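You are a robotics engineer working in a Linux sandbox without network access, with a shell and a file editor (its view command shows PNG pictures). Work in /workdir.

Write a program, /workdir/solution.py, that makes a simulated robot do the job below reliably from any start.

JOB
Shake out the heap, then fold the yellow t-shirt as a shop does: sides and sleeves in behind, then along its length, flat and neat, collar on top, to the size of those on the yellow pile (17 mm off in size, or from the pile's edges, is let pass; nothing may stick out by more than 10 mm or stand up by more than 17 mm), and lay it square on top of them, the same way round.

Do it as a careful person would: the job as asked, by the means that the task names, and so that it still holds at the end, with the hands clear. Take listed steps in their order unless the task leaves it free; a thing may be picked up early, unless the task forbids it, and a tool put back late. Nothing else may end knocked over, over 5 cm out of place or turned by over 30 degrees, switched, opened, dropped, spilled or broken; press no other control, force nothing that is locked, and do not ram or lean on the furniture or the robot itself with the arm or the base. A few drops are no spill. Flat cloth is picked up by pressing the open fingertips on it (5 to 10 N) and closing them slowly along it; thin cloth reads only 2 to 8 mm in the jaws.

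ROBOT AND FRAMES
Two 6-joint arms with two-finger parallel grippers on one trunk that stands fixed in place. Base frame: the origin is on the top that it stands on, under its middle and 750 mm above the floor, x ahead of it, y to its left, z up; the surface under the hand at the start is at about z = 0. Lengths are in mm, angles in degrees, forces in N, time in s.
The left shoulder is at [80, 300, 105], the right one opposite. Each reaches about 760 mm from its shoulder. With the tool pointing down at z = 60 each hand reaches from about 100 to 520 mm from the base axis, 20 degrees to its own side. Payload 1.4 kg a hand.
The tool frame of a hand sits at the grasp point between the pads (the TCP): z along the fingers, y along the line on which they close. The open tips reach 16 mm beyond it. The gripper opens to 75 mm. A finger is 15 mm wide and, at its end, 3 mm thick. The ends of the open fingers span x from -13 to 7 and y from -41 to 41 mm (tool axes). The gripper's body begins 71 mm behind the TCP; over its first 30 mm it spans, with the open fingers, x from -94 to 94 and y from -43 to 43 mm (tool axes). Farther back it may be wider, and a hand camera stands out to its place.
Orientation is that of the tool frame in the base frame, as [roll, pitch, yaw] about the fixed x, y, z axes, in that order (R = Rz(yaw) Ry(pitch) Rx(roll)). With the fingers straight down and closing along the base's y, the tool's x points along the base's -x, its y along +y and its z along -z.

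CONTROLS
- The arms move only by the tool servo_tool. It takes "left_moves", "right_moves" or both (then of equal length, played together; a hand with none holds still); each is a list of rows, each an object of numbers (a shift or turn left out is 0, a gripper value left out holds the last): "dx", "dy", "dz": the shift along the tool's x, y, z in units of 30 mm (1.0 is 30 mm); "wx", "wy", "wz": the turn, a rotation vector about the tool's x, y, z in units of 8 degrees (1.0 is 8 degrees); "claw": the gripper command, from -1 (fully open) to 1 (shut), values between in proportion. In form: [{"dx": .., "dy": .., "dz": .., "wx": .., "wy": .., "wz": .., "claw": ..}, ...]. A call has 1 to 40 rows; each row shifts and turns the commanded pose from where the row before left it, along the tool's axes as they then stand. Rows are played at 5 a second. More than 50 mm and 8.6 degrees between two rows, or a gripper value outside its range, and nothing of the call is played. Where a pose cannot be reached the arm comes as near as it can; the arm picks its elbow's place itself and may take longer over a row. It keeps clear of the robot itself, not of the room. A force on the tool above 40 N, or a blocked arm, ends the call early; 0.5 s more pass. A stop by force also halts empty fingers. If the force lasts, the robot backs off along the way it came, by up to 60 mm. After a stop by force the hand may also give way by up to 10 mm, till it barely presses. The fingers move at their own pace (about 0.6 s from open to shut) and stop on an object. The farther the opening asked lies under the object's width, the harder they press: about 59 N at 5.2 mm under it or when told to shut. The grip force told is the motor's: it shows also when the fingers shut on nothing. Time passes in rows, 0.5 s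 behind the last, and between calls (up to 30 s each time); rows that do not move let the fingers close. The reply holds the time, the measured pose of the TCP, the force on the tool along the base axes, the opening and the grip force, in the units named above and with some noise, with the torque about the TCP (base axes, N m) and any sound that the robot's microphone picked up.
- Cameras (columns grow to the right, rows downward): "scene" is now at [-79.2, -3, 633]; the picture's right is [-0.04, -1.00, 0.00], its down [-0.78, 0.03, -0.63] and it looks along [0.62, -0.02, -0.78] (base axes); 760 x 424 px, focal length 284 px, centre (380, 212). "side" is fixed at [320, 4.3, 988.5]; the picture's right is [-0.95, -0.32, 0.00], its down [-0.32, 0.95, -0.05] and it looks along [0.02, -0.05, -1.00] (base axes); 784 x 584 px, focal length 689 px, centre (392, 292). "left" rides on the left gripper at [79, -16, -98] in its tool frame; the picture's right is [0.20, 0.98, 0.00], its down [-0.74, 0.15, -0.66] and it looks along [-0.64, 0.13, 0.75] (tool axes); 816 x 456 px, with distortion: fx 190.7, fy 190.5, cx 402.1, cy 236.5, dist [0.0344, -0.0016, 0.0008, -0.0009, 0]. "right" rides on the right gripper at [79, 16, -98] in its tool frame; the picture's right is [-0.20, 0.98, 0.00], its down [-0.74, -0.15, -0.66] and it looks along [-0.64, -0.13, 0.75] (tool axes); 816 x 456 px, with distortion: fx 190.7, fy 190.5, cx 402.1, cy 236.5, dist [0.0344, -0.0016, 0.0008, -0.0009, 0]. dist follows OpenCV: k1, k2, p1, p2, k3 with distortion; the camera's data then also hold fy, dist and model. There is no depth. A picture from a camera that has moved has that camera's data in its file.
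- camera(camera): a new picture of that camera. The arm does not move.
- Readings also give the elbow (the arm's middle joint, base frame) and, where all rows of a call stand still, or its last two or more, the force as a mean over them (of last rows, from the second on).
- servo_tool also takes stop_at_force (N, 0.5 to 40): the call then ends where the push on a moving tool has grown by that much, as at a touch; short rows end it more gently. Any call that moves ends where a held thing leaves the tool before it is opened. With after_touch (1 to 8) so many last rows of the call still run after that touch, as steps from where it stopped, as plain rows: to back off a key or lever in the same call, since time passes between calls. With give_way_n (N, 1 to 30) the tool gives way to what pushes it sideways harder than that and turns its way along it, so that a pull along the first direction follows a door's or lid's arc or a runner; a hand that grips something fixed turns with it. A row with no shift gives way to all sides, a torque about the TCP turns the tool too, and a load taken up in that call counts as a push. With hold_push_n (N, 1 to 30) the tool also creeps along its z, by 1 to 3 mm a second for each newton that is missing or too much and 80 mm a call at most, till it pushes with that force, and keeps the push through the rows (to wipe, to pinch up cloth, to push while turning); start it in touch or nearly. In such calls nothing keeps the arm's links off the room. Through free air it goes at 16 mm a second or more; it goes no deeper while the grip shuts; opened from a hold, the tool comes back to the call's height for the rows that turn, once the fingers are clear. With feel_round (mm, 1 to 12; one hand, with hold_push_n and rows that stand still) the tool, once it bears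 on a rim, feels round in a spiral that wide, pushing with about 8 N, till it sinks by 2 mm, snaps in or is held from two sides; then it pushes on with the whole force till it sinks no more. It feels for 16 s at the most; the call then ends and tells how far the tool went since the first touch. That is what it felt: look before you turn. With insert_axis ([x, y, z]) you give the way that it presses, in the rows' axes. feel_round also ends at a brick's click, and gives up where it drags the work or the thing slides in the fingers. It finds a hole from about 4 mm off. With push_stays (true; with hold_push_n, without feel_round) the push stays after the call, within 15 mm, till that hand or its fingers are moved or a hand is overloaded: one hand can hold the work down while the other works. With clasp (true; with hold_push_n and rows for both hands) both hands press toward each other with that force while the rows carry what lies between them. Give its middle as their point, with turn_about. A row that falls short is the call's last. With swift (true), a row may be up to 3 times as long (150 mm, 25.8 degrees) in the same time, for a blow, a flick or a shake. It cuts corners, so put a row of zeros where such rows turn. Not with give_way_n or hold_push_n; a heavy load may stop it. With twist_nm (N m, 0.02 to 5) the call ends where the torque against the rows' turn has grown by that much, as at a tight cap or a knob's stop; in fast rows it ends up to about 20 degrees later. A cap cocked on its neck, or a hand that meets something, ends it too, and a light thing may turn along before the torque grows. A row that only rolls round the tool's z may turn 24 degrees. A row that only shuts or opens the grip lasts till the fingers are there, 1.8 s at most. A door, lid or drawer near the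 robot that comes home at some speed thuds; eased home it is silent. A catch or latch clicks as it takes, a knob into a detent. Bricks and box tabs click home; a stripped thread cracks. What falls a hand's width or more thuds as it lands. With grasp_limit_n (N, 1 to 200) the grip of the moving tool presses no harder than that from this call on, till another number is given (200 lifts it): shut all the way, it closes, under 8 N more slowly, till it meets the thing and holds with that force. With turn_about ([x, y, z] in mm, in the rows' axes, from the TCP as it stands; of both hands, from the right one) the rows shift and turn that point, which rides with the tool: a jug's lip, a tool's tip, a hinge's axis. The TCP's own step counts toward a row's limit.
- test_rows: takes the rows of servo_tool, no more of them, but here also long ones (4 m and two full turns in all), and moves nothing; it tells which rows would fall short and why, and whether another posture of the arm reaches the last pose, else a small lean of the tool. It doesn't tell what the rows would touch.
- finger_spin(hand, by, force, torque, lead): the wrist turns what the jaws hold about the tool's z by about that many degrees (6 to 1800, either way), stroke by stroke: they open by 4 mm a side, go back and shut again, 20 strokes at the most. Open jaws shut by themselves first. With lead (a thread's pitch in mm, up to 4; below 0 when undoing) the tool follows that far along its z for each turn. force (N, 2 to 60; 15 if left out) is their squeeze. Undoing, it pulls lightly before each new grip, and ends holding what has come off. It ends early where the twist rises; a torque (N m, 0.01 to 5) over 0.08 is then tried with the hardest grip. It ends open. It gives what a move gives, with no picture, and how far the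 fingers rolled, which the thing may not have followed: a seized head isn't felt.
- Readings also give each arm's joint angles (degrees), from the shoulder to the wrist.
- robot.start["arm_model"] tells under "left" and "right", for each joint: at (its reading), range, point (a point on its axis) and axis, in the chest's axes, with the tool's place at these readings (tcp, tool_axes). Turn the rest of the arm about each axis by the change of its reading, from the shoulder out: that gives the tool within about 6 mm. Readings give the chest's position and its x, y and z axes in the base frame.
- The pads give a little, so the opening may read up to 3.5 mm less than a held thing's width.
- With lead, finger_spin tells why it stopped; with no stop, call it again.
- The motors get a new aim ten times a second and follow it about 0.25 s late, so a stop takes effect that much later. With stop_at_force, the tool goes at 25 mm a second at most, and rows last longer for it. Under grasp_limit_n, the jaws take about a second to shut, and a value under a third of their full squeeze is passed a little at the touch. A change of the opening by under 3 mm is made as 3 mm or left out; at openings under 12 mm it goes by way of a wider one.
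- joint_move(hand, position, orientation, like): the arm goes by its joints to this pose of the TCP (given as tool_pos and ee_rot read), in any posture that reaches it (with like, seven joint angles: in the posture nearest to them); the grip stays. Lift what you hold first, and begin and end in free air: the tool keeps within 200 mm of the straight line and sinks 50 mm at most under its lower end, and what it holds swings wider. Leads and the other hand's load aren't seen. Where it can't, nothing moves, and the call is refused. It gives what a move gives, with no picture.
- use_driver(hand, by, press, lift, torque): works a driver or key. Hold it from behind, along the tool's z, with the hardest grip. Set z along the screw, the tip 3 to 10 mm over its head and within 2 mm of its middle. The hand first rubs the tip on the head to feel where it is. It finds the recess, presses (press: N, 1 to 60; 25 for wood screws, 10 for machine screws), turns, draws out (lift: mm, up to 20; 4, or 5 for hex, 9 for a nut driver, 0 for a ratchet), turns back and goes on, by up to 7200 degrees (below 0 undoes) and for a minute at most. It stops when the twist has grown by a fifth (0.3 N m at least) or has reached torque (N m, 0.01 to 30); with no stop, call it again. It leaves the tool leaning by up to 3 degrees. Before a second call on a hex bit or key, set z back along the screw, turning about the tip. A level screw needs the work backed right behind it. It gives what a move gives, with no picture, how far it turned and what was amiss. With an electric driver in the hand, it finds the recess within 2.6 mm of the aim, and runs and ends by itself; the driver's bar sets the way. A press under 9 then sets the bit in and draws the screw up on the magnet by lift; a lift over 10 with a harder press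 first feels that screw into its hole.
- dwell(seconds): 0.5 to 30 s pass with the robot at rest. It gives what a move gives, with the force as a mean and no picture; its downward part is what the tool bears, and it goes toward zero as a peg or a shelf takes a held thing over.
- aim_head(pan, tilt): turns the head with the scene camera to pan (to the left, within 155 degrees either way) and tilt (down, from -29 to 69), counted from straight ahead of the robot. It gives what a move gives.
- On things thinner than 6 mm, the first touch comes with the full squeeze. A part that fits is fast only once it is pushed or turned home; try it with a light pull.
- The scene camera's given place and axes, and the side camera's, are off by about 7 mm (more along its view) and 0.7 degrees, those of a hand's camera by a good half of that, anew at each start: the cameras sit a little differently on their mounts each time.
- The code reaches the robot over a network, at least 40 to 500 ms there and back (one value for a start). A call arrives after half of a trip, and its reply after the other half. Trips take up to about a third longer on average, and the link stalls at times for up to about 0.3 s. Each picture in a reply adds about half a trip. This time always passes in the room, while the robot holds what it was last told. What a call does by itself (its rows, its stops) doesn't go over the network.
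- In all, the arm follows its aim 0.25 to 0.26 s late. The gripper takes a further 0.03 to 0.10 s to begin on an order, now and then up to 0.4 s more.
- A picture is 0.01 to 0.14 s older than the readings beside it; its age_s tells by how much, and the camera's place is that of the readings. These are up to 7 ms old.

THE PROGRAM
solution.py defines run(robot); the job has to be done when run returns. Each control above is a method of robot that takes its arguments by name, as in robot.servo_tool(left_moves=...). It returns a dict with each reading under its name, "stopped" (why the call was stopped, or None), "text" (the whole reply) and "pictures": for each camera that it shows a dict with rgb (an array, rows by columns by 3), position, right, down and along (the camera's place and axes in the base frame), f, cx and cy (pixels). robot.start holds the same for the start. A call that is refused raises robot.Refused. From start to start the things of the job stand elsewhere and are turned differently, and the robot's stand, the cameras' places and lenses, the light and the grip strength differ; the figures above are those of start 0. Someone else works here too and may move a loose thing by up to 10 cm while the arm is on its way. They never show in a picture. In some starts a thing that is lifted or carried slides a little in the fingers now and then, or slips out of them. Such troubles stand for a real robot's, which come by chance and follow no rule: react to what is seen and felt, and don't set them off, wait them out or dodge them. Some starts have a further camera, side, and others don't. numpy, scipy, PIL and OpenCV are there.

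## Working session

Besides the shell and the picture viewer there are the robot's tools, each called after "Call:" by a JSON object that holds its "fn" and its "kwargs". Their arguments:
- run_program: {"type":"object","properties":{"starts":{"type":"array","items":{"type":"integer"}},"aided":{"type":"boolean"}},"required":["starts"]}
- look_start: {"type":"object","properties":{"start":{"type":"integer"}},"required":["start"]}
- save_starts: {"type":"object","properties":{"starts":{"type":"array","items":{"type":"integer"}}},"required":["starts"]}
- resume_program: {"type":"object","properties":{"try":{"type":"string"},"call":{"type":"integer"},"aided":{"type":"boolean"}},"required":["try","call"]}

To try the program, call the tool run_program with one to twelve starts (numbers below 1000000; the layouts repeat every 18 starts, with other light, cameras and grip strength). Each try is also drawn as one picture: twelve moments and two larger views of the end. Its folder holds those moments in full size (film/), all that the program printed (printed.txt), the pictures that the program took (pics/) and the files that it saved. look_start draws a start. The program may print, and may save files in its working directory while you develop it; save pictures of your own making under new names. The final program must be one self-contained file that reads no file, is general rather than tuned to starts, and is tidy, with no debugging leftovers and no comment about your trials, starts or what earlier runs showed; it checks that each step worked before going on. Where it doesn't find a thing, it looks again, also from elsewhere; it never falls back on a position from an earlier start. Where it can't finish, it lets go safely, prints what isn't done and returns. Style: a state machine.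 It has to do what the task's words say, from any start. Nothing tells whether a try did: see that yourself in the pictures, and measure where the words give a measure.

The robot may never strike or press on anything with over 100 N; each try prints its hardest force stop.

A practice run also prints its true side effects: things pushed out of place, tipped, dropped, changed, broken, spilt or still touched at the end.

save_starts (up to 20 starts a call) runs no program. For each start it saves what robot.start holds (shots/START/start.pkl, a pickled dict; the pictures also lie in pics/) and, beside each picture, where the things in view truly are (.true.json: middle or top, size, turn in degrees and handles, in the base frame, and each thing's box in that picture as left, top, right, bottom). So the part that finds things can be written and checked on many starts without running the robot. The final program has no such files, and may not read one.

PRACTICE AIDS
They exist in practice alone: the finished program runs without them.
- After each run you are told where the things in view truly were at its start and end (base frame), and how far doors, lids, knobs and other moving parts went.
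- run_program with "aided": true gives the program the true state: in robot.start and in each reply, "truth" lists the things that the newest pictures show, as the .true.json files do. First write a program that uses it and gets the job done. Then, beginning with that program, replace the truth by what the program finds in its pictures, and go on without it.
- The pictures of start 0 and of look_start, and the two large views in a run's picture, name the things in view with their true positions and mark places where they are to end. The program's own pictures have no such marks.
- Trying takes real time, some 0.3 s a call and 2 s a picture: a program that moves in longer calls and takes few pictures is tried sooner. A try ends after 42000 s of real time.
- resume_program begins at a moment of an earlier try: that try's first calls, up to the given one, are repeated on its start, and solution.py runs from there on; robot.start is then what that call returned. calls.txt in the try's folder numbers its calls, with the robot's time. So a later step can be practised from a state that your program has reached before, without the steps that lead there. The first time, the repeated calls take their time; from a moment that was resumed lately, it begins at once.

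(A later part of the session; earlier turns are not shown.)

```bash
cd /workdir; cat src/d_skills.py
```

```text
# ------------------------------------------------------------------ skills

HOVER, RIM_LEAN, ASLANT = 30.0, 16.0, 10.0
# The least openings that fingers read when they are shut on cloth.
ONE_LAYER, TWO_LAYERS, FOUR_LAYERS, EIGHT_LAYERS = 0.1, 1.0, 2.3, 4.4
CAMERA = np.array([79.0, -16.0, -98.0])


class Spot:
    """A place to pinch, as the head's camera sees it, with the hand's attitude and opening.

    The outline round the focus, which lies between the heights, guides the hand. A hand that scoops does not press:
    it skims the table as it shuts, and moves by so much."""

    def __init__(self, xy, att, gap, heights=(4.0,), floor=2.0, focus=None, scoop=None):
        self.xy, self.att, self.gap, self.heights, self.scoop = xy, att, gap, heights, scoop
        self.focus = xy if focus is None else focus
        x, y, z = tool_frame(att[:2], att[2])[2]
        self.touch = floor + 7 * abs(x) + (gap / 2 + 3) * abs(y) - TIP * z


def facing(frame, hand, twist, forward, inward=0.0):
    """A hand's attitude in a frame: turned toward the other hand, its fingertips swung forward and inward."""
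    return np.append(turn2(frame.heading) @ [forward, -SIDE[hand] * inward], frame.heading - SIDE[hand] * twist)


def pitched(frame, hand, inward, pitch):
    """The attitude of a hand that holds an edge which runs across a frame: leaned inward, then pitched about that edge.

    Both hands also lean toward the tray's side, which gives the left one reach and lifts the right one's camera."""
    att = facing(frame, hand, 90, 0, inward + SIDE[hand] * ASLANT)
    return attitude_of(rotation(-pitch * at(direction(frame.heading + 90), 0.0)) @ tool_frame(att[:2], att[2]))


class Skills:
    """Looking, pinching, shaking, laying down and sliding the tray."""

    def __init__(self, robot):
        self.robot, self.arms = robot, Arms(robot)
        self.head = None
        self.edges = []
        self.pile = self.pile_size = self.home = None
        # What a hand's readings have to be more than the true place, sideways and upward.
        self.offset, self.level = {hand: np.zeros(2) for hand in HANDS}, {hand: 0.0 for hand in HANDS}

    # Looking

    def picture(self, camera):
        picture, arms = self.robot.camera(camera=camera)["pictures"][camera], self.arms
        return HandView(picture, arms.tcp(camera), arms.frame(camera), arms.opening(camera)) if camera in HANDS else View(picture)

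    def look(self, pan, tilt):
        if self.head != (round(pan), tilt):
            self.head = (round(pan), tilt)
            self.arms.reading = self.robot.aim_head(pan=self.head[0], tilt=tilt)
        return self.picture("scene")

    def look_at_shirt(self, tilt=57, aside=0):
        view = self.look(aside, tilt)
        corners = self.pile.box(*self.pile_size / 2 + 12)
        view.ignore(np.concatenate([raised(corners, 0.0), raised(corners, PILE_TOP)]))
        return view

    def look_at_hanging(self, hands):
        middle = np.mean([self.arms.tcp(hand) for hand in hands], 0)
        return hanging(self.look_at_shirt(45), Frame(middle), (-240.0, 240.0), middle[2])

    def match(self, hand, view, scene, spot):
        """Matches the cloth round a spot in the hand's picture to the head's, and keeps the offset between them."""
        step, reach = 1.5, 24
        wide = raster(*[(-(40 + reach) * step, (40.5 + reach) * step)] * 2, step)
        near, shifts = wide[reach:-reach, reach:-reach], wide[40:-40, 40:-40]
        weight, seen, expected = np.exp(-(near ** 2).sum(-1) / (2 * 33.0 ** 2)), 1.0, 1.0
        for z in spot.heights:
            points = raised(spot.focus + self.offset[hand] + near, z + self.level[hand])
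            weight *= view.covers(points)
            seen = np.minimum(seen, view.plainness(points))
            expected = np.minimum(expected, scene.plainness(raised(spot.focus + wide, z)))
        seen = seen * weight / max(weight.sum(), 1.0)
        score = cv2.matchTemplate(expected.astype(np.float32), seen.astype(np.float32), cv2.TM_CCORR)
        best = np.unravel_index(np.argmax(score - 0.05 * (shifts ** 2).sum(-1) / 20.0 ** 2), score.shape)
        if score[best] < 0.6 or abs(shifts[best]).max() > (reach - 1) * step:
            raise Trouble("the cloth is no longer where it was seen")
        self.offset[hand] = self.offset[hand] - shifts[best]
        return np.linalg.norm(shifts[best])

    def temper_offsets(self):
        """Offsets change from place to place; of those found last, only a moderate part is kept."""
        self.offset = {hand: np.clip(offset, -18, 18) for hand, offset in self.offset.items()}
        self.level = {hand: np.clip(level, -10, 10) for hand, level in self.level.items()}

    def match_all(self, views, scene, spots):
        return max([self.match(hand, views[hand], scene, spot) for hand, spot in spots.items()])

    # Handling cloth

    def rest(self, hands=HANDS, high=False):
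        x, z = (270.0, 400.0) if high else (330.0, 230.0)
        return Leg({hand: self.arms.goal(hand, np.array([x, SIDE[hand] * 320, z])) for hand in hands}, free=True)

    def shifted(self, hands, by, gap=None):
        return {hand: Goal(by=by, gap=gap) for hand in hands}

    def abreast(self, u, half, z, v=0.0, rise=0.0):
        """A leg for both hands to the two sides of a place, the left one raised by as much as the right is lowered."""
        return Leg({hand: self.arms.goal(hand, BASE.point(u, v + side * half, z + side * rise))
                    for hand, side in SIDE.items()})

    def along_hem(self, frame, u, half, z, lean, twist=90.0, **pace):
        """A leg for hands that hold the hem flat between their pads."""
        return Leg({hand: Goal(frame.point(u, side * half, z), facing(frame, hand, twist, lean))
                    for hand, side in SIDE.items()}, **pace)

    def overhang(self, xy):
        """How far places lie beyond the table's edge."""
        return np.max([xy @ normal - offset for normal, offset in self.edges], 0)

    def on_table(self, xy, margin):
        """The nearest place that lies so far inside the table's edges."""
        for normal, offset in self.edges:
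            xy = xy - max(xy @ normal - offset + margin, 0) * normal
        return xy

    def over(self, spots, height, firm=True, **pace):
        return Leg({hand: Goal(at(spot.xy + self.offset[hand], spot.touch + self.level[hand] + height), spot.att, spot.gap, firm)
                    for hand, spot in spots.items()}, **pace)

    def press(self, spots):
        """Presses the open fingertips down till they bear, and keeps the level at which they do."""
        arms = self.arms
        give = {hand: np.linalg.norm(spot.xy - shoulder(hand)[:2]) / 22 - 2 if spot.scoop is None else 8.0
                for hand, spot in spots.items()}
        legs = [self.over(spots, 15.0, pace=22)]
        for _ in range(4):
            arms.move(legs + [Leg({hand: Goal(at(spot.xy + self.offset[hand], spot.touch + self.level[hand] - give[hand]), firm=True)
                                   for hand, spot in spots.items()}, pace=8)])
            self.level.update({hand: arms.tcp(hand)[2] - spot.touch for hand, spot in spots.items()})
            if all(arms.tcp(hand)[2] - arms.pos[hand][2] > 2 + 0.4 * give[hand] for hand in spots):
                return give
            legs = []
        raise Trouble("the fingertips do not meet the table")

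    def hover(self, spots):
        """Brings the hands over their spots; returns the pictures of their cameras."""
        self.arms.move([self.over(spots, HOVER + 45, False, free=True), self.over(spots, HOVER)])
        return {hand: self.picture(hand) for hand in spots}

    def pinch(self, spots, scene):
        """Sets the open fingertips on their spots, undoes the slide that the soft arm makes in pressing, and shuts them."""
        arms, views = self.arms, self.hover(spots)
        self.match_all(views, scene, spots)
        give = self.press(spots)
        if self.match_all(views, scene, spots) > 4.6:
            arms.move([Leg({hand: Goal(at(arms.pos[hand], arms.tcp(hand)[2] + 12), firm=True) for hand in spots})])
            give = self.press(spots)
        settle, shut = {}, {}
        for hand, spot in spots.items():
            sink, scoop = (give[hand], np.zeros(3)) if spot.scoop is None else (0.0, spot.scoop)
            settle[hand] = Goal(by=(arms.pos[hand] - arms.tcp(hand)) * [1, 1, -1] - sink * UP, firm=True)
            shut[hand] = Goal(by=scoop, gap=15.0, firm=True)
        arms.move([Leg(settle, pace=8), Leg(shut, pace=5), Leg({hand: Goal(gap=0.0, firm=True) for hand in spots})])

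    def take(self, find_spots, least=TWO_LAYERS):
        """Looks, pinches the spots that find_spots gives for the picture, and tries anew if the fingers hold too little."""
        self.temper_offsets()
        for tries_left in (2, 1, 0):
            scene = self.look_at_shirt()
            spots = find_spots(scene)
            try:
                self.pinch(spots, scene)
                self.check_grip(spots, least if tries_left else ONE_LAYER)
                return spots
            except Trouble as trouble:
                log('=   retry', trouble)
                if not isinstance(trouble, Blocked):
                    self.offset.update({hand: np.zeros(2) for hand in spots})
                self.let_go(spots)
                if not tries_left:
                    raise

    def spots(self, frame, wishes, gap, play=45.0):
        """The spots for hands that are to pinch at (u, v, heading) of a frame."""
        places = {hand: frame.place(wish[:2]) for hand, wish in wishes.items()}
        atts = self.arms.stance({hand: (places[hand] + self.offset[hand], frame.heading + wish[2])
                                 for hand, wish in wishes.items()}, play)
        return {hand: Spot(places[hand], atts[hand], gap) for hand in wishes}

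    def tip_spot(self, hand, shape, way):
        """The spot at which the fingers straddle the tip of the cloth that points farthest in a direction."""
        tip = shape.tip(way)
        inward = shape.inward(tip)
        straight = bearing(radial(hand, tip))
        heading = straight + np.clip(wrap(2 * (bearing(inward) - straight)) / 2, -45, 45)
        return self.spots(BASE, {hand: (*(tip + 18 * inward), heading)}, 42.0)

    def arcs(self, ends, bow):
        """The legs that turn pinched edges over, each on a bow from where it lies to its end, a place and attitude."""
        def on_bow(hand, angle):
            start, (end, att), share = at(self.arms.pos[hand], TIP), ends[hand], (1 - np.cos(angle)) / 2
            height = bow * np.linalg.norm(end[:2] - start[:2]) / 2
            return Goal(start + (end - start) * share + height * np.sin(angle) * UP,
                        self.arms.att[hand] + (att - self.arms.att[hand]) * share)

        return [Leg({hand: on_bow(hand, angle) for hand in ends}, pace=34) for angle in np.radians([25, 55, 90, 125, 155, 180])]

    def check_grip(self, hands, least=ONE_LAYER):
        if min(self.arms.opening(hand) for hand in hands) < least:
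            raise Trouble("the fingers hold too little")

    def release(self, hands, gap=30.0, rise=65.0, away=(0.0, 0.0)):
        return [Leg({hand: Goal(gap=gap) for hand in hands}), Leg({hand: Goal(by=at(away, rise)) for hand in hands})]

    def smooth_off(self, heading, hands=HANDS):
        """The legs that let go of an edge which stands in the jaws, and stroke it over in a direction."""
        way = direction(heading)
        return [Leg(self.shifted(hands, at(9 * way, 0.0), 22.0), rows=2),
                Leg(self.shifted(hands, at(22 * way, 14.0)), pace=16), Leg(self.shifted(hands, 55 * UP))]

    def pat(self, hand, places, heading, floor):
        """Pats cloth flat with the open fingertips, which feel for the level at the first of the places."""
        att = self.arms.stance({hand: (np.mean(places, 0), heading)}, 20.0)[hand]
        spots = [{hand: Spot(place, att, 44.0, floor=floor)} for place in places]
        self.temper_offsets()
        self.arms.move([self.over(spots[0], 70.0, False, free=True)])
        self.press(spots[0])
        legs = [self.over(spots[0], 42.0, False)]
        for spot in spots[1:]:
            legs += [self.over(spot, 42.0, False), self.over(spot, -7.0, False, pace=25), self.over(spot, 42.0, False)]
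        self.arms.move(legs + [self.rest([hand])])

    def shake(self, hands, stroke=100.0, times=2):
        arms = self.arms
        tops = {hand: arms.pos[hand].copy() for hand in hands}
        arms.play({hand: [arms.row_to(hand, tops[hand] - drop * UP, arms.att[hand], 0.0)
                          for drop in (stroke, 0.0) * times] for hand in hands}, swift=True)
        self.check_grip(hands)

    def tauten(self, limit, step=20.0):
        """Parts the hands till the cloth between them pulls; returns half of its span."""
        def half(place):
            return (place("left")[1] - place("right")[1]) / 2

        def part(by):
            self.arms.move([Leg({hand: Goal(by=(0.0, side * by, 0.0)) for hand, side in SIDE.items()})])

        while half(self.arms.pos.get) - half(self.arms.tcp) < 7 and half(self.arms.pos.get) < limit:
            part(step)
        strain = half(self.arms.pos.get) - half(self.arms.tcp)
        if strain > 13:
            part(7 - strain)
        self.check_grip(HANDS)
        return half(self.arms.tcp)

    def holding_hands(self):
        return [hand for hand in HANDS if self.arms.gap[hand] == 0 and self.arms.opening(hand) > ONE_LAYER]

    def let_go(self, hands=HANDS):
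        """Lowers what is held to the free part of the table, opens the hands and withdraws them."""
        arms = self.arms
        aloft = [hand for hand in self.holding_hands() if hand in hands and arms.pos[hand][2] > 110]
        idle = [hand for hand in hands if hand not in aloft]

        def carried(z):
            shift = self.on_table(np.array([340.0, 70.0]), 150) - np.mean([arms.pos[hand][:2] for hand in aloft], 0)
            return [Leg({hand: arms.goal(hand, at(arms.pos[hand][:2] + shift, z)) for hand in aloft})]

        steps = [lambda: self.release(idle), lambda: [self.rest(idle)]] * bool(idle)
        steps += [lambda: carried(420), lambda: carried(140), lambda: self.release(aloft, 45)[:1],
                  lambda: [self.rest(aloft)]] * bool(aloft)
        for legs in steps:
            for _ in range(2):
                try:
                    arms.move(legs(), grasp_limit_n=200)
                    break
                except (Trouble, self.robot.Refused):
                    continue

    # The tray

    def find_pile(self):
        """Finds the bare pile: where it was last, or else anywhere on the table."""
        self.arms.move([self.rest(high=True)])
        pans = [] if self.pile is None else [bearing(self.pile.origin + [80, 0])]
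        for pan in pans + [-35, 0, 35, -70, 70]:
            view = self.look(pan, 54)
            guess = pile_guess(view)
            if guess is not None and view.covers(raised(guess.box(150, 125), RIM_TOP)).all():
                found = Folded(view, guess, (PILE_TOP - 6, RIM_TOP))
                self.pile = found.frame
                return view, found
        raise Trouble("the yellow pile is not seen")

    def look_from_above(self):
        """A picture of the pile, for which the right hand holds its camera straight over it."""
        att = facing(self.pile, "right", -90, 30, 13)
        place = at(self.pile.origin, 390) - tool_frame(att[:2], att[2]) @ (CAMERA * [1, -1, 1])
        self.arms.move([Leg({"right": Goal(place, att, 20.0)}), Leg({}, rows=2)])
        return self.picture("right")

    def rim_goal(self, pile, z, out=0.0, gap=None):
        place = pile.point(0, -self.pile_size[1] / 2 - TRAY_MARGIN - out, z)
        att = self.arms.leaned_clear("right", at(place, max(z, 70)), facing(pile, "right", 0, 0, RIM_LEAN), direction(pile.heading))
        return {"right": Goal(place, att, gap, z < 70)}

    def sight_rim(self):
        """Brings the right hand over the middle of the tray's right rim; returns the pile's frame as that hand reads it."""
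        pile, grid = self.pile, raster((-90.0, 0.0), (-60.0, 80.0), 1.0)
        legs = [Leg(self.rim_goal(pile, 150, 10, 22.0))]
        for _ in range(3):
            self.arms.move(legs + [Leg(self.rim_goal(pile, 70, 6))])
            view, rim = self.picture("right"), pile.moved(0, -self.pile_size[1] / 2 - TRAY_MARGIN)
            tray = pieces(view.shows(view.dark, raised(rim.place(grid), RIM_TOP)), 300)
            across = np.percentile(Shape(tray[0], grid).border(1, -1, -90, 0)[:, 1], 70) if tray else -np.inf
            if across < -55:
                break
            pile, legs = pile.moved(0, across + 2), []
            if abs(across) < 22:
                return pile
        raise Trouble("the tray's rim is not where it was seen")

    def slide_tray(self, target):
        """Takes the tray by the middle of its right rim and slides it till the pile is at the target."""
        arms, pile = self.arms, self.sight_rim()
        target = Frame(target.origin + pile.origin - self.pile.origin, target.heading)
        for aside in (0.0, -6.0, 6.0):
            arms.move([Leg(self.rim_goal(pile, 50, 6 + aside)), Leg(self.rim_goal(pile, 25, 6 + aside), pace=9)])
            if arms.tcp("right")[2] < 33:
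                pile, target = pile.moved(0, -aside), target.moved(0, -aside)
                break
            arms.move([Leg(self.shifted(["right"], 28 * UP))])
        else:
            raise Trouble("the fingers do not get down round the tray's rim")
        arms.move([Leg(self.rim_goal(pile, 25, 0, 0.0), rows=2)], grasp_limit_n=25)
        self.check_grip(["right"])
        self.home = self.home or self.pile
        arms.move([Leg(self.rim_goal(target, 26), pace=18)])
        lag = (arms.pos["right"] - arms.tcp("right"))[:2]
        arms.move([Leg(self.rim_goal(Frame(target.origin + lag, target.heading), 26), pace=12)])
        arms.move([Leg(self.rim_goal(target, 26, 2, 16.0)), Leg(self.rim_goal(target, 60, 10), pace=20),
                   Leg(self.rim_goal(target, 150, 20))], grasp_limit_n=200)
        self.pile = Frame(target.origin - pile.origin + self.pile.origin, target.heading)
```

```bash
cd /workdir; sed -n 1,290p src/e_job.py
```

```text
# ------------------------------------------------------------------ the job

PARKED, BESIDE = (310.0, -395.0), (392.0, -215.0)
ROUNDED_EDGES = (8.0, 6.0)
FOLD_ALLOWANCE, TAPER, CUFF, PRESSED_SWING = 10.0, 0.052, 310.0, 2.0
SCOOP_PITCH, SCOOP_GAP, SCOOP_START, SCOOP_END = 32.0, 64.0, -14.0, 28.0
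MOST_REGRIPS, MOST_ATTEMPTS, MOST_TROUBLES = 14, 5, 30
LAST_START, TIME_LIMIT = 1700.0, 2400.0
STEPS = ("shaking the heap out", "folding the sides in", "folding the shirt along its length",
         "laying it square on the pile")


class Spoilt(Trouble):
    """The shirt does not lie as a state needs it; it has to be shaken out anew."""


class Job(Skills):
    """The state machine. A state looks, checks what it finds, acts, and returns the next state."""

    def __init__(self, robot):
        super().__init__(robot)
        self.holder, self.holds_end, self.turned, self.regrips = "left", False, False, 0
        self.half_span, self.drape, self.spreads = 0.0, None, 0
        self.bench = self.hem = self.shirt = self.lean = None
        self.sides_open = []
        self.bare = self.on_pile = None
        self.steps_done, self.attempts = 0, 1

    def survey(self):
        """Finds the table's edges, and a frame to fold in, turned no more than it takes to have both cuffs on the table."""
        self.edges = table_edges([self.look(pan, 52) for pan in (45, 0, -45)])
        self.arms.walls = [edge for edge in self.edges if abs(wrap(bearing(edge[0]) - 150)) < 90]
        benches = [Frame((390 + abs(turn), -turn), turn).moved(-390, 0) for turn in (0, -5, 5, -10, 10, -15, 15)]
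        self.bench = min(benches, key=lambda bench: max(*self.overhang(bench.place([[400, 235], [400, -235]])), 0))
        return self.park_tray

    def park_tray(self):
        """Slides the tray out of the room that the spread shirt needs."""
        found = self.find_pile()[1]
        self.pile_size = np.array([found.length, found.width]) + ROUNDED_EDGES
        if self.bench.local(self.pile.box(*self.pile_size / 2 + TRAY_MARGIN))[:, 1].max() < -250:
            return self.grab_heap
        self.slide_tray(self.bench.moved(*PARKED))
        return self.park_tray

    # Shaking out

    def find_heap(self):
        for aside in (15, -25, 55):
            try:
                return lying(self.look_at_shirt(54, aside), BASE, (80, 640), (-480, 640), (55.0,), 4.0).core()
            except Trouble:
                continue
        raise Trouble("the heap is not seen")

    def grab(self, hand, place, heights):
        """Shuts a hand on cloth from above, lower each time till it holds some."""
        arms = self.arms
        for z in heights:
            arms.move([Leg({hand: Goal(gap=OPEN_GAP)}), Leg({hand: arms.goal(hand, at(place, z + 70))}),
                       Leg({hand: arms.goal(hand, at(place, z))}, pace=30), Leg({hand: Goal(gap=15.0)}, rows=3),
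                       Leg({hand: Goal(gap=0.0)})])
            if arms.opening(hand) > TWO_LAYERS:
                return
        raise Trouble("the fingers got no hold of the shirt")

    def grab_heap(self):
        arms = self.arms
        arms.move([self.rest(high=True)])
        place = self.find_heap()
        hand = "left" if place[1] > -130 else "right"
        arms.move([Leg({hand: arms.goal(hand, at(place, 230.0))}), Leg({hand: Goal(gap=OPEN_GAP)})])
        place = place + lying(self.picture(hand), Frame(place), (-190, 190), (-190, 190), (55.0,), 4.0).core()
        self.grab(hand, place, (76.0, 40.0, 4.0))
        self.holder, self.holds_end, self.regrips = hand, False, 0
        return self.hang

    def dangling(self, hands, u, v, z):
        """A leg for the holder, at v on its own side, and for the other hand next to it."""
        places = {hand: (v, z) if hand == self.holder else (v - 130, max(z - 80, 50)) for hand in hands}
        return Leg({hand: self.arms.goal(hand, BASE.point(u, SIDE[self.holder] * v, z))
                    for hand, (v, z) in places.items()})

    def take_lowest(self, hands, keep):
        """Trails the lowest tip of the hanging shirt on the table, and has the hand that is not the holder take it."""
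        side, taker = SIDE[self.holder], OTHER[self.holder]
        length = np.clip(self.arms.tcp(self.holder)[2] - self.look_at_hanging(hands).extent(1)[0], 200, 525)
        keep = keep and length > (390 if len(hands) == 1 else 225)
        start, end = np.array([250.0, -80.0 if len(hands) == 1 else -10.0]), np.array([425.0, 210.0])
        inward = self.on_table(end * [1, side], 70) * [1, side] - end
        start, end = start + inward * [0.1, 1.2], end + inward
        legs = [self.dangling(hands, *start + share * (end - start), max(length + z, 60))
                for share, z in ((0.0, 25), (0.62, -65), (1.0, -200))]
        letting_go = [hand for hand in hands if hand == taker or not keep]
        if not keep:
            legs.append(self.dangling(hands, *end - [15, 10], 70))
        if letting_go:
            legs += self.release(letting_go, 45) + [self.rest(letting_go)]
        self.arms.move(legs)
        self.take(lambda scene: self.tip_spot(taker, lying(scene, BASE, (120, 480), (-220, 220)), (-1, -0.7 * side)))
        self.holder, self.holds_end = taker, True
        return self.stretch if keep else self.hang

    def hang(self):
        """Hangs the shirt from one hand and shakes it. What hangs lowest is a corner of the hem or a cuff."""
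        hands, other = [self.holder], OTHER[self.holder]
        self.count_regrip()
        self.arms.move([Leg(self.shifted(hands, 60 * UP)),
                        Leg({**self.dangling(hands, 330, 40, 220).goals, **self.rest([other]).goals}),
                        self.dangling(hands, 330, 20, 550)])
        self.shake(hands)
        return self.take_lowest(hands, self.holds_end)

    def stretch(self):
        """Pulls the shirt taut between the hands and shakes it."""
        lift = Leg({hand: Goal(by=np.array([0, SIDE[hand] * 25 * (self.arms.pos[OTHER[hand]][2] > 40), 70]))
                    for hand in HANDS if self.arms.pos[hand][2] < 40})
        self.arms.move([lift, self.abreast(380, 130, 240), self.abreast(400, 130, 490)])
        self.half_span = self.tauten(255)
        self.shake(HANDS)
        self.drape = self.look_at_hanging(HANDS)
        return self.choose_regrip

    def count_regrip(self):
        self.regrips += 1
        if self.regrips > MOST_REGRIPS:
            raise Spoilt("the shirt does not come open")

    def choose_regrip(self):
        """Where a whole edge hangs below, both hands take its corners; else one hand takes the lowest tip."""
        drape = self.drape
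        self.count_regrip()
        self.turned, self.spreads = False, 0
        if drape.depth > 175 + 3.5 * abs(drape.tilt) and 225 < drape.breadth < 335 and drape.overhang < 45:
            return self.lay_lower_edge
        apex = drape.tip((0, -1), 10.0)[0]
        if drape.depth < 300 and abs(apex) > 40:
            self.holder = "right" if apex > 0 else "left"
        return self.untwist if drape.depth < 130 and self.half_span < 190 else self.trade

    def untwist(self):
        """One hand lets go of a shirt that is wound round itself."""
        self.arms.move([Leg({OTHER[self.holder]: Goal(gap=45.0)}, rows=3)])
        return self.hang

    def trade(self):
        """The holder keeps its grip, and the other hand gives up its own for the lowest tip."""
        self.arms.move([self.dangling(HANDS, 350, 65, 520)])
        self.shake(HANDS)
        return self.take_lowest(HANDS, True)

    def lay_lower_edge(self):
        """Levels the lower edge of the hanging shirt and trails it onto the table, so that it points to the robot."""
        drape = self.drape
        half, rise = (self.half_span - 14) * direction(-np.clip(drape.tilt, -30, 30))
        v, depth = np.clip(-drape.middle, -50, 50), min(0.8 * drape.depth + 82, 420)
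        for near in (232, 256, 280, 304):
            way_down = [self.abreast(u, half, depth + z, v, rise)
                        for u, z in ((near + 20, 75), (near, 28), (near + 100, -18), (450, -55), (455, -125))]
            if self.arms.plan(way_down[:3])[2] < 0.4:
                break
        log('=   lay from', near)
        self.arms.move(way_down[:2] + [Leg({}, rows=3)] + way_down[2:] + [self.abreast(445, min(half, 165), 58, v)]
                       + self.release(HANDS, 40, 80) + [self.rest()])
        self.hem = Frame((320, 0))
        return self.take_hem

    def turn_over(self):
        """Sets the hem down and swings it round, so far that each hand can take the other's corner."""
        def holding(u, v, z, turn):
            frame = Frame((u, v), turn)
            return Leg({hand: Goal(frame.point(0, SIDE[hand] * 138, z), facing(frame, hand, 80 - 25 * SIDE[hand], 0))
                        for hand in HANDS})

        way_down = ((370, 110, 450, -30), (285, 200, 420, -55), (300, 120, 190, -55), (320, 25, 28, -55))
        swing = [Leg({"left": Goal(BASE.point(u, v, 28), facing(BASE, "left", twist, 0))})
                 for u, v, twist in ((470, -30, 130), (452, -165, 150))]
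        self.arms.move([holding(*step) for step in way_down] + self.smooth_off(-75, ["right"])
                       + [self.rest(["right"])])
        self.arms.move(swing + self.smooth_off(-110, ["left"]) + [self.rest()])
        self.hem, self.turned = Frame((330, -110), 66), True
        return self.take_hem

    def hem_corners(self, scene):
        """The spots on the near edge of the cloth, just inside its corners, at which the fingers close across it."""
        shape = lying(scene, self.hem, (-130, 130), (-250, 250))
        left, right = (shape.tip((-1.7, side)) for side in (1, -1))
        turn = bearing(left - right) - 90
        if np.linalg.norm(left - right) < 200 or abs(turn) > 40:
            raise Spoilt("the hem does not lie open")
        frame = self.hem.moved(*(left + right) / 2, turn)
        shape = lying(scene, frame, (-90, 90), (-260, 260))
        wishes = {}
        for hand in HANDS:
            side = SIDE[hand]
            v = shape.edge(1, side, 10, 36)[0]
            u = shape.edge(0, -1, *sorted([v - 30 * side, v - 6 * side]))[0]
            wishes[hand] = (u + 5, v - 13 * side, -90 * side)
        self.half_span = (wishes["left"][1] - wishes["right"][1]) / 2
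        return self.spots(frame, wishes, 34.0)

    def take_hem(self):
        """Shakes the shirt by the corners of its near edge, and tells whether that is the hem, with the print to the robot."""
        self.take(self.hem_corners)
        log('=   hem half', I(self.half_span))
        if not 118 < self.half_span < 165:
            return self.stretch
        half = self.half_span = max(self.half_span + 4, 140)
        self.arms.move([Leg(self.shifted(HANDS, 70 * UP)), self.along_hem(BASE, 380, half - 8, 240, 45),
                        self.along_hem(BASE, 420, half, 490, 82)])
        self.shake(HANDS)
        self.drape = self.look_at_hanging(HANDS)
        depths, print_depth = self.drape.depths(), self.drape.print_depth()
        whole = np.median(depths) > (350 if print_depth is None else 332) and min(depths) > 230
        if not whole or (print_depth is not None and print_depth < 180):
            return self.choose_regrip
        return self.turn_over if print_depth is None and not self.turned else self.spread

    def spread(self):
        """Draws the shirt out over the table's edge, so that it lies face down with its hem toward the robot."""
        bench, half = self.bench, self.half_span
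        dip = [self.along_hem(bench, u, half, z, lean)
               for u, z, lean in ((350, 450, 80), (460, 330, 70), (575, 215, 55), (590, 460, 80))]
        draw = [self.along_hem(bench, 590, half, 440, 78, rows=3), self.along_hem(bench, 244, half, 118, 20, 62),
                self.along_hem(bench, 128, half - 2, 24, 20, 48, pace=30)]
        self.arms.move(dip + draw + self.release(HANDS, 24, 70) + [self.rest()])
        self.hem, self.spreads = bench.moved(122, 0), self.spreads + 1
        return self.check_spread

    def check_spread(self):
        """The shirt has to lie face down, open and square to the robot, with both sleeves out."""
        shirt = Spread(self.look_at_shirt(), self.hem)
        reach = min(SIDE[hand] * shirt.shape.tip((0, SIDE[hand]))[1] for hand in HANDS) - shirt.half
        log('=   spread', I([shirt.length, shirt.half, *[SIDE[hand] * shirt.shape.tip((0, SIDE[hand]))[1] for hand in HANDS], shirt.frame.heading]), I(shirt.frame.origin))
        self.turned = shirt.shape.print_area < 1500
        if self.turned and shirt.half > 142 and reach > 12 and abs(wrap(shirt.frame.heading - self.bench.heading)) < 7:
            self.shirt, self.sides_open, self.steps_done = shirt.frame, list(HANDS), 1
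            return self.fold_side
        if self.spreads > 2:
            raise Spoilt("the shirt does not lie flat")
        return self.take_hem

    # Folding

    def fold_side(self):
        """Turns one side in, by its cuff and its corner of the hem together."""
        at_cuff = self.sides_open[0]
        at_hem, side = OTHER[at_cuff], SIDE[at_cuff]
        outward = side * direction(self.shirt.heading + 90)

        def cuff_and_corner(scene):
            shape = lying(scene, self.shirt, (-40, 500), (-290, 290))
            border = shape.border(1, side, 220, 440)
            border = border[self.overhang(self.shirt.place(border)) < -12]
            outer = border[side * border[:, 1] > (side * border[:, 1]).max(initial=0) - 32]
            if not len(outer):
                raise Spoilt("the sleeve does not lie on the table")
            u, v = outer[len(outer) // 2]
            near = max(22.0, 150 - self.shirt.place([0, 150 * side])[0])
            corner = shape.edge(1, side, near - 12, near + 18)[0]
            wishes = {at_cuff: (u, v - 8 * side, 0.0), at_hem: (near, corner - 6 * side, 0.0)}
            spots = self.spots(self.shirt, wishes, 30.0, 20.0)
            spots[at_hem].att[:2] -= PRESSED_SWING * radial(at_hem, spots[at_hem].xy)
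            return spots

        ends = {}
        for hand, spot in self.take(cuff_and_corner).items():
            u, v = self.shirt.local(spot.xy)
            flap = side * v - (self.pile_size[1] / 2 + FOLD_ALLOWANCE + TAPER * (u - CUFF))
            place = self.shirt.place([u + 2 * TAPER * flap - 4 * (hand == at_hem), v - 2 * side * flap])
            ends[hand] = at(place + self.offset[hand], 28.0), spot.att + at(18 * outward, 0.0)
        self.arms.move(self.arcs(ends, 0.92))
        self.check_grip(HANDS)
        view = self.look_at_shirt()
        grid = raster((CUFF - 15, CUFF + 45), (0.0, 170.0), 2.0) * [1, side]
        reach = (side * grid[..., 1] * view.shows(view.cloth, raised(self.shirt.place(grid), 8.0))).max(1)
        excess = np.median(reach) - self.pile_size[1] / 2 - 1
        log('=   side', at_cuff, 'excess', I(excess), I(reach[::5]))
        pull = [Leg({at_cuff: Goal(by=at(-1.7 * min(excess, 20) * outward, 0.0))}, pace=20)] * int(excess > 4)
        self.arms.move(pull + self.smooth_off(bearing(-outward)) + [self.rest()])
        self.sides_open.pop(0)
        return self.fold_side if self.sides_open else self.fold_length

    def inside_edges(self, shape, low, high, inset, most_lean):
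        """The places across a shape, so far inside its side edges, for two hands that face each other; sets their lean."""
        across = {hand: side * max(side * shape.edge(1, side, low, high)[0] - inset, 60) for hand, side in SIDE.items()}
        apart = across["left"] - across["right"] + min(self.offset["left"][1] - self.offset["right"][1], 0)
        self.lean = np.clip(30 + 0.7 * (68 - apart / 2), 26, most_lean)
```

```bash
cd /workdir; sed -n 291,540p src/e_job.py; cat devx.py; cat build.py
```

```text
        return across

    def hem_ends(self, scene):
        """The spots on the hem of the strip, in the middle of the sides that are turned in on it."""
        strip = Spread(scene, self.shirt, 8.0)
        log('=   strip', I([strip.length, strip.half, strip.frame.heading]), I(strip.frame.origin), [I([strip.shape.edge(1, side, u, u + 50)[0] for side in (1, -1)]) for u in (10, 110, 210, 320)])
        if abs(2 * strip.half + 10 - self.pile_size[1]) > 25:
            raise Spoilt("the sides are not folded in as they should be")
        self.shirt, self.steps_done, spots = strip.frame, 2, {}
        for hand, v in self.inside_edges(strip.shape, 14, 50, 20.0, 42.0).items():
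            u = strip.shape.edge(0, -1, *sorted([v - 24 * SIDE[hand], v]))[0] + 10
            att = attitude(strip.frame.heading - 108 * SIDE[hand], self.lean + 2)
            spots[hand] = Spot(strip.frame.place([u, v]), att, 38.0, (4.0, 10.0))
        return spots

    def shoulder_corner(self, hand, frame, guess):
        """Where the shoulder end and the side edge of the strip lie, as a hand that is over them sees it."""
        side = SIDE[hand]
        shape = lying(self.picture(hand), frame, (guess - 130, guess + 100), sorted([10 * side, 160 * side]),
                      (7.0 + self.level[hand],))
        v = shape.edge(1, side, guess - 110, guess - 60)[0]
        return np.array([shape.edge(0, 1, *sorted([v - 45 * side, v - 15 * side]))[0], v])

    def fold_length(self):
        """Takes the hem, with the sides that are turned in on it, and lays it on the shoulders."""
        spots, arms = self.take(self.hem_ends, FOUR_LAYERS), self.arms
        frames = {hand: Frame(self.shirt.origin + self.offset[hand], self.shirt.heading) for hand in HANDS}
        across = {hand: frames[hand].local(arms.tcp(hand))[1] + 3 * SIDE[hand] for hand in HANDS}
        atts = {hand: facing(self.shirt, hand, 97, 0, self.lean) for hand in HANDS}
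        shift, end, skew = 0.0, 355.0, 0.0

        def carried(u, z, atts=atts):
            return Leg({hand: Goal(frames[hand].point(u + SIDE[hand] * skew, across[hand] + shift, z + self.level[hand]), atts[hand])
                        for hand in HANDS}, pace=35)

        legs = [carried(16, 60, {hand: spots[hand].att for hand in HANDS}), carried(28, 140), carried(42, 212),
                carried(130, 208), carried(200, 165), carried(247, 120)]
        for way_on in (((-52, 100), (-24, 72)), ((0, 46),)):
            arms.move(legs)
            self.check_grip(HANDS)
            self.side()
            corners = np.array([self.shoulder_corner(hand, frames[hand], end) for hand in HANDS])
            log('=   corners', I(corners), 'across', I(list(across.values())))
            end, shift = np.clip(corners[:, 0].mean() + 3, 280, 400), np.clip(corners[:, 1].mean(), -15, 15)
            skew = np.clip(0.3 * (corners[0, 0] - corners[1, 0]), -7, 7)
            legs = [carried(end + u, z) for u, z in way_on]
        arms.move(legs + self.smooth_off(self.shirt.heading) + [self.rest()])
        self.shirt = self.shirt.moved(end - 80, 0, 180)
        return self.flatten

    def flatten(self):
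        """Pats the folded shirt flat, from its middle to its open end."""
        frame = self.shirt = Folded(self.look_at_shirt(), self.shirt, (4.0, 16.0)).frame
        rows = [[frame.place([u, side * v]) for v in (-45, 45)] for u, side in ((35, 1), (-8, -1), (-50, 1), (-90, -1))]
        self.pat("right", np.concatenate(rows), frame.heading + 200, 9.0)
        return self.check_folded

    def check_folded(self):
        """The folded shirt has to be of the pile's size, with straight sides."""
        folded = Folded(self.look_at_shirt(), self.shirt, (4.0, 16.0))
        misfit = np.array([folded.length, folded.width]) + ROUNDED_EDGES - self.pile_size
        bulge = max(folded.shape.bulge(1, side, -75, 75) for side in (1, -1))
        log('=   bundle', I([folded.length, folded.width, folded.frame.heading]), I(folded.frame.origin), 'misfit', I(misfit), 'bulge', I(bulge))
        if abs(misfit).max() > 30 or bulge > 20:
            raise Spoilt("the folded shirt is not neat or not of the pile's size")
        self.shirt, self.steps_done = folded.frame, 3
        return self.fetch_tray

    # Stacking

    def fetch_tray(self):
        """Slides the tray next to the folded shirt, where both hands reach the pile."""
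        self.find_pile()
        edge = self.bench.local(self.shirt.box(*self.pile_size / 2))[:, 1].min()
        u, v = self.bench.local(BESIDE)
        target = self.bench.moved(u, min(v, edge - 12 - TRAY_MARGIN - self.pile_size[1] / 2))
        if self.pile.near(target, 20, 8):
            return self.sight_pile
        self.slide_tray(target)
        return self.fetch_tray

    def feel_pile(self, hand, bare):
        """Sets a hand's shut fingertips on the bare pile, where the head sees them; keeps that hand's offset there."""
        arms, side, grid = self.arms, SIDE[hand], raster((-70.0, 105.0), (-82.0, 82.0), 1.0)
        place, points = self.pile.place([10, 52 * side]), raised(self.pile.place(grid), PILE_TOP)
        att = arms.leaned_clear(hand, at(place, PILE_TOP + 50), pitched(self.pile, hand, 30, 10), radial(hand, place))
        spots = {hand: Spot(place, att, 0.0, floor=PILE_TOP, scoop=np.zeros(3))}
        for _ in range(3):
            arms.move([self.over(spots, HOVER + 45, False, free=True)])
            self.press(spots)
            view, corner = self.picture("scene"), arms.tcp(hand) + arms.frame(hand) @ [6, 0, TIP]
            finger = pieces(view.sample(view.light, points) < 0.48 * bare.sample(bare.light, points), 60)
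            arms.move([Leg(self.shifted(spots, 70 * UP))])
            if not finger:
                break
            seen = self.pile.place(Shape(finger[0], grid).tip((-1, -0.4 * side), 2.0))
            self.offset[hand] = corner[:2] - seen
            log('=   felt', hand, I(self.offset[hand]), I(self.level[hand]), 'seen', I(self.pile.local(seen)))
            if np.linalg.norm(seen - self.pile.place([5, 55 * side])) < 22:
                return arms.move([self.rest(spots)])
        raise Trouble("the fingertips are not seen on the pile")

    def sight_pile(self):
        """Looks at the bare pile from above, and has each hand learn where it reads the pile's top."""
        scene, on_table = self.find_pile()[0], (self.offset, self.level)
        self.bare = Folded(self.look_from_above(), self.pile, (PILE_TOP - 13,))
        self.offset, self.level = dict.fromkeys(HANDS, np.zeros(2)), dict.fromkeys(HANDS, 0.0)
        for hand in HANDS[::-1]:
            self.feel_pile(hand, scene)
        self.on_pile, (self.offset, self.level) = (self.offset, self.level), on_table
        return self.stack

    def fold_ends(self, scene):
        """The spots from which one finger scoops the fold up against the other, which comes down behind it."""
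        self.shirt = Folded(scene, self.shirt, (4.0, 16.0)).frame
        frame, spots = self.shirt.moved(0, 0, 180), {}
        shape = lying(scene, frame, (-170, 170), (-150, 150), (5.0, 14.0))
        ahead, down = direction(SCOOP_PITCH)
        scoop = at((SCOOP_END - SCOOP_START - ahead * SCOOP_GAP / 2) * direction(frame.heading), -down * (SCOOP_GAP / 2 - 10))
        for hand, v in self.inside_edges(shape, -85, -45, 24.0, 32.0).items():
            nose = shape.edge(0, -1, *sorted([v - 20 * SIDE[hand], v + 5 * SIDE[hand]]))[0]
            place = frame.place([nose + SCOOP_START + ahead * SCOOP_GAP / 2 - down * TIP, v])
            spots[hand] = Spot(place, pitched(frame, hand, self.lean, SCOOP_PITCH), SCOOP_GAP, (5.0, 14.0), 0.0,
                               frame.place([nose + 10, v + 8 * SIDE[hand]]), scoop)
            log('=   fold end', I([nose, v]))
        return spots

    def stack(self):
        """Lifts the shirt by its fold, and draws it onto the pile from the collar's end, face up."""
        arms, half = self.arms, self.pile_size[0] / 2
        self.take(self.fold_ends, EIGHT_LAYERS)
        shirt = self.shirt.moved(0, 0, 180)
        across = {hand: shirt.local(arms.tcp(hand)[:2] - self.offset[hand])[1] + 3 * SIDE[hand] for hand in HANDS}
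        log('=   across', I(list(across.values())))

        def holding(frame, u, z, pitch, pace=35):
            return Leg({hand: Goal(frame.point(u, across[hand], z) + at(self.offset[hand], self.level[hand]),
                                   pitched(frame, hand, self.lean, pitch)) for hand in HANDS}, pace=pace)

        lift = [holding(shirt, *step) for step in ((-80, 55, 30, 25), (-10, 165, 30), (15, 275, 45))]
        self.offset, self.level = self.on_pile
        arms.move(lift + [holding(self.pile, -half - 20, 275, 58, 28)])
        self.check_grip(HANDS)
        self.side()
        way_down = ((-half - 15, 245, 52, 18), (-half + 30, 220, 44, 25), (-half + 88, 180, 30, 30),
                    (-half + 148, 122, 16, 30), (half - 36, 82, 12, 15))
        arms.move([holding(self.pile, *step) for step in way_down])
        self.check_grip(HANDS)
        self.side()
        arms.move(self.smooth_off(self.pile.heading) + [self.rest()])
        return self.flatten_stack

    def flatten_stack(self):
        """Pats the shirt flat on the pile."""
        log('=   top', self.top())
        places = ((85, 0), (85, 55), (85, -55), (35, -45), (35, 45), (-15, 45), (-15, -45), (-65, -50), (-65, 50),
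                  (100, 55), (100, 0), (100, -55), (60, -45), (60, 45))
        self.pat("right", self.pile.place(places), self.pile.heading + 10, PILE_TOP + 11)
        log('=   top', self.top())
        self.arms.move([self.rest(["left"], high=True)])
        return self.check_stack

    def check_stack(self):
        """Seen from above, the shirt has to lie face up, with its edges over those of the pile."""
        bare = self.bare
        shape = lying(self.look_from_above(), bare.frame, (-170, 170), (-150, 150), (PILE_TOP + 12,), 1.5)
        self.arms.move([self.rest(high=True)])
        if shape.print_area < 0.6 * bare.shape.print_area:
            raise Spoilt("the shirt does not lie face up")
        half_length, half_width = (np.array([bare.length, bare.width]) + ROUNDED_EDGES) / 2
        over = [side * shape.edge(1, side, u, u + 50)[0] - half_width for side in (1, -1) for u in (-85, 45)]
        over += [shape.edge(0, 1, v, v + 50)[0] - half_length for v in (-75, 25)] + [-shape.extent(0)[0] - half_length]
        bulge = max(shape.bulge(1, 1, -75, 75), shape.bulge(1, -1, -75, 75), shape.bulge(0, 1, -60, 60))
        log('=   stacked', 'bare', I([bare.length, bare.width]), 'print', I(shape.marks.mean(0) - bare.shape.marks.mean(0)), 'over', I(over), 'bulge', I(bulge))
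        if max(over) > 14 or bulge > 10:
            raise Spoilt("the shirt does not lie square on the pile")
        self.steps_done = 4
        return self.return_tray

    def return_tray(self):
        """Slides the tray back to where it stood."""
        if self.home is not None:
            self.find_pile()
            if not self.pile.near(self.home, 25, 15):
                self.slide_tray(self.home)
                return self.return_tray
            self.home = None
        return None

    # Starting over

    def clear_pile(self):
        """Lifts the shirt away from the tray or off the pile, and lets it down on the table."""
        self.arms.move([self.rest(high=True)])
        try:
            place, heights = lying(self.look_at_shirt(), self.pile, (-400, 400), (-400, 500), (15.0,), 4.0, 9000).core(), (30.0, 6.0)
        except Trouble:
            place, heights = self.pile.origin, (PILE_TOP + 12, PILE_TOP + 2)
        hand = "left" if place[1] > -60 else "right"
        self.grab(hand, place, heights)
        self.arms.move([Leg({hand: self.arms.goal(hand, at(place, 300))})])
        self.let_go()
        return self.park_tray

    # Running

    def recover(self, state, trouble, failures):
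        """The state to go on from after a trouble."""
        print(f"{state.__name__}: {trouble}")
        shaking = state in (self.hang, self.stretch, self.trade, self.lay_lower_edge, self.turn_over, self.take_hem, self.spread)
        holding = self.holding_hands()
        if shaking and len(holding) == 1 and not isinstance(trouble, Spoilt):
            self.holder = holding[0]
            return self.untwist
        self.let_go()
        if shaking and not isinstance(trouble, Spoilt):
            return self.park_tray
        repeatable = state not in (self.fold_side, self.fold_length, self.stack) and not isinstance(trouble, Spoilt)
        if repeatable and failures % 3:
            return state
        if state in (self.survey, self.return_tray):
            return None
        self.steps_done, self.attempts = 0, self.attempts + 1
        if self.pile is None or self.attempts > MOST_ATTEMPTS or self.arms.reading["t"] > LAST_START:
            return self.return_tray
        on_tray = state in (self.park_tray, self.fetch_tray, self.sight_pile, self.stack, self.flatten_stack,
                            self.check_stack)
        return self.clear_pile if on_tray else self.park_tray

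    def run(self):
        state, troubles = self.survey, []
        while state is not None and len(troubles) < MOST_TROUBLES and self.arms.reading["t"] < TIME_LIMIT:
            try:
                state = self.step(state)
            except (Trouble, self.robot.Refused) as trouble:
                troubles.append(state)
                state = self.recover(state, trouble, troubles.count(state))
        if state is not None:
            self.let_go()
        undone = STEPS[self.steps_done:] + ("putting the tray back",) * (self.home is not None)
        print("not done: " + ", ".join(undone) if undone else "done: the shirt lies folded on the pile")

    def step(self, state):
        return state()
import json, time, os, builtins, glob, pickle, traceback
for _f in sorted(glob.glob('/workdir/src/[a-z]_*.py')): exec(compile(open(_f).read(),_f,'exec'))
np.set_printoptions(precision=1, suppress=True, linewidth=200)
def log(*a):
    with open('log.txt','a') as f: builtins.print(*a,file=f)
def variant(): return int(os.getcwd().split('start')[-1].split('_')[0])
def I(v): return np.round(v).astype(int).tolist()
class Spy:
    """logs every call of the robot"""
    def __init__(s,robot): s._r=robot; s.start=robot.start; s.Refused=robot.Refused; s.t0=time.time(); s.truth=robot.start.get('truth'); s.tag=''; s.arms=None; s.n=0; s.cpu=0; s.t=0
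    def thing(s,name):
        for t in s.truth or []:
            if t['name']==name: return t
    def shirt(s): return s.thing('yellow t-shirt')
    def __getattr__(s,name):
        f=getattr(s._r,name)
        def g(**k):
            cpu=time.process_time()-s.cpu; r=f(**k); s.n+=1; s.cpu=time.process_time(); s.t=r.get('t',s.t)
            if r.get('truth'): s.truth=r['truth']
            o=f" #{s.n} [{time.time()-s.t0:.0f}s t={r.get('t','')}] {'' if name=='servo_tool' else name} {k.get('camera','')}{s.tag} {r['stopped'] or ''}"; s.tag=''
            if name=='servo_tool':
                for h in HANDS:
                    if h+'_moves' in k:
                        p=np.array(r[h+'_tool_pos']); o+=f" | {h[0]}{len(k[h+'_moves'])} {I(p)}"+(f" e{I(p-s.arms.pos[h])} a{I(s.arms.att[h])}" if s.arms else '')+f" F{I(r[h+'_wrist_force'])} g{r[h+'_finger_gap']}/{r[h+'_grip_force']:.0f}"
                ex=[l for l in r['text'].split('\n') if not l.startswith(('stops so far','t:','left_','right_','chest','head pan','left joints allow','right joints allow'))]
                if ex: o+="\n   >> "+" / ".join(ex)[:400]
            t=s.shirt()
            if t and name=='camera' and k['camera'] in ('scene','side'): o+=f" {I(t['own_corners'])} n{I(t['neck'])} open {t['lies_open']} top {t['top_z']}"
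            log(o.replace(', ',',')); return r
        return g
def slot(n):
    """a distinct number for each of the runs started together"""
    for i in range(n):
        try:
            os.close(os.open(f'/workdir/slots/{i}',os.O_CREAT|os.O_EXCL)); return i
        except FileExistsError: pass
    return 0

class Stop(Exception): pass
SIDE_AFTER=('check_spread','fold_length','flatten','check_folded','check_stack')
class Dev(Job):
    """the job with logging; stops before a named state or after so many troubles"""
    stop_at=None; max_troubles=3; limit=330; unfold_limit=1e9
    def __init__(s,robot):
        r=Spy(robot); super().__init__(r); r.arms=s.arms; s.r=r; s.troubles=0
    def step(s,state):
        n=state.__name__; log(f'= {n} t={s.r.t} #{s.r.n}')
        if n in SIDE_AFTER: s.side()
        if n in ('check_folded','check_stack','fold_length','return_tray'): s.truths()
        if n==s.stop_at or s.r.t>s.limit or (s.r.t>s.unfold_limit and n in ('hang','trade','grab_heap')): raise Stop()
        return state()
    def truths(s):
        for t in s.r.truth or []:
            if 'yellow' in t['name'] or 'tray' in t['name']: log('    TRUTH',json.dumps({k:v for k,v in t.items() if k!='box'}))
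    def side(s):
        try: s.r.camera(camera='side')
        except s.r.Refused: pass
    def top(s):
        s.r.camera(camera='scene'); t=s.r.shirt(); return t and (t['top_z'],I(np.array(t['corners'])[:,2]))
    def peek(s,hands=False):
        s.side(); s.r.camera(camera='scene')
        if hands: s.r.camera(camera='left'); s.r.camera(camera='right')
    def recover(s,state,trouble,k):
        log('= TROUBLE',type(trouble).__name__,trouble,'| line',[f.name for f in traceback.extract_tb(trouble.__traceback__)][3:]); s.troubles+=1
        if s.troubles>=s.max_troubles: raise Stop()
        return super().recover(state,trouble,k)
    def look_at_hanging(s,hands):
        sh=super().look_at_hanging(hands); log(f'=   hang area {sh.area/1000:.0f}k print {sh.print_area:.0f} at {I(sh.marks.mean(0)) if len(sh.marks) else None} depths {I(sh.depths())} half {s.half_span:.0f} tilt/dep/w/over/mid {I([sh.tilt,sh.depth,sh.breadth,sh.overhang,sh.middle])}'); return sh
    def match(s,hand,view,scene,spot):
        d=super().match(hand,view,scene,spot); log(f'    match {hand} {I(spot.xy)} offset {I(s.offset[hand])} level {s.level[hand]:.0f} moved {d:.0f}'); return d
    def go(s,first=None):
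        if first: s.survey=getattr(s,first)
        try: s.run()
        except Stop: log('= STOP')
        except Exception: log('= CRASH',traceback.format_exc())
        log(f'= END t={s.r.t} real {time.time()-s.r.t0:.0f}')
def resumed(robot,pile=(337,-446,6)):
    j=Dev(robot); j.pile=Frame(pile[:2],pile[2]); j.pile_size=np.array([224,186.])
    j.edges=[(direction(a),o) for a,o in ((0,555),(90,425),(180,200),(-90,900))]; j.arms.walls=j.edges[1:3]
    return j
def guarded(f):
    def g(robot):
        try: f(robot)
        except Exception: log('= CRASH',traceback.format_exc())
    return g
def resumed_from(robot,run):
    """a Dev whose table edges and pile come from the pictures of an earlier run"""
    import sys; sys.path.insert(0,'/workdir')
    from vis import load
    j=Dev(robot); fs=sorted(glob.glob(f'/workdir/runs/{run}/pics/*_scene.png')); fs=[f for f in fs if '000_' not in f]
    it=iter(fs[:3]); j.look=lambda *a:View(load(next(it))); j.survey(); del j.look
    n=sum(l.startswith('= park_tray') for l in open(f'/workdir/runs/{run}/log.txt'))
    for k,f in enumerate(fs[3:3+min(n,2)]):
        v=View(load(f)); g=pile_guess(v); found=Folded(v,g,(PILE_TOP-6,RIM_TOP)); j.pile=found.frame; j.pile_size=np.array([found.length+4,found.width])
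        if k==0 and n>1: j.home=j.pile
    log('edges',[(round(bearing(e[0])),e[1]) for e in j.edges],'pile',I(j.pile.origin),round(j.pile.heading),j.pile_size)
    return j
class Exp(Dev):
    """tries kinds of shakes on the stretched shirt"""
    turn=0
    def swift(s,offs,hands=HANDS):
        a=s.arms; tops={h:a.pos[h].copy() for h in hands}
        a.play({h:[a.row_to(h,tops[h]+np.array(o(SIDE[h]) if callable(o) else o,float),a.att[h],0.) for o in offs] for h in hands},swift=True); s.check_grip(hands)
    def kinds(s):
        Z=(0,0,0); inn=min(s.half_span-75,120)
        return dict(vert=[(0,0,-145),Z]*4,
            fore=[(-40,0,-60),(105,0,-60)]*3+[Z],
            snap=[lambda sd:(0,-sd*inn,-70),Z]*3,
            whirlA=[(100,0,-70),(30,0,-140),(-40,0,-70),(30,0,0)]*3+[Z],
            whirlB=[(-40,0,-70),(30,0,-140),(100,0,-70),(30,0,0)]*3+[Z],
            alt=[lambda sd:(0,-sd*30,-70-sd*70),lambda sd:(0,-sd*30,-70+sd*70)]*3+[Z])
    def stretch(s):
        nxt=super().stretch(); ks=list(s.kinds().items()); s.turn+=1; k0=(variant()+s.turn)%6
        for name,offs in (ks[k0:]+ks[:k0])[::1 if variant()%2 else -1]:
            d=s.drape
            if d.depth>175+3.5*abs(d.tilt) and 225<d.breadth<335 and d.overhang<45: break
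            log('= exp',name); s.swift(offs); s.drape=s.look_at_hanging(HANDS)
        return nxt
    def take_lowest(s,hands,keep):
        s.look_at_hanging(hands); log('= exp one-vert'); s.swift([(0,0,-145),(0,0,0)]*3,hands)
        s.look_at_hanging(hands); log('= exp one-side'); s.swift([(0,70,0),(0,-70,0)]*3+[(0,0,0)]*3,hands)
        return super().take_lowest(hands,keep)
"""builds the self-contained program: build.py [target]"""
import glob,re,sys
src=''.join(open(f).read() for f in sorted(glob.glob('/workdir/src/[a-z]_*.py')))
src=''.join(l for l in src.splitlines(True) if not re.match(r"\s*(log\(|self\.side\(\))",l))
src=src.replace('state = self.step(state)','state = state()')
src=src[:src.index('\n    def step(self, state):')]+'\n\ndef run(robot):\n    Job(robot).run()\n'
compile(src,'solution.py','exec')
open(sys.argv[1] if len(sys.argv)>1 else '/workdir/solution.py','w').write(src)
print(len(src.splitlines()),'lines; longest',max(map(len,src.splitlines())))
```

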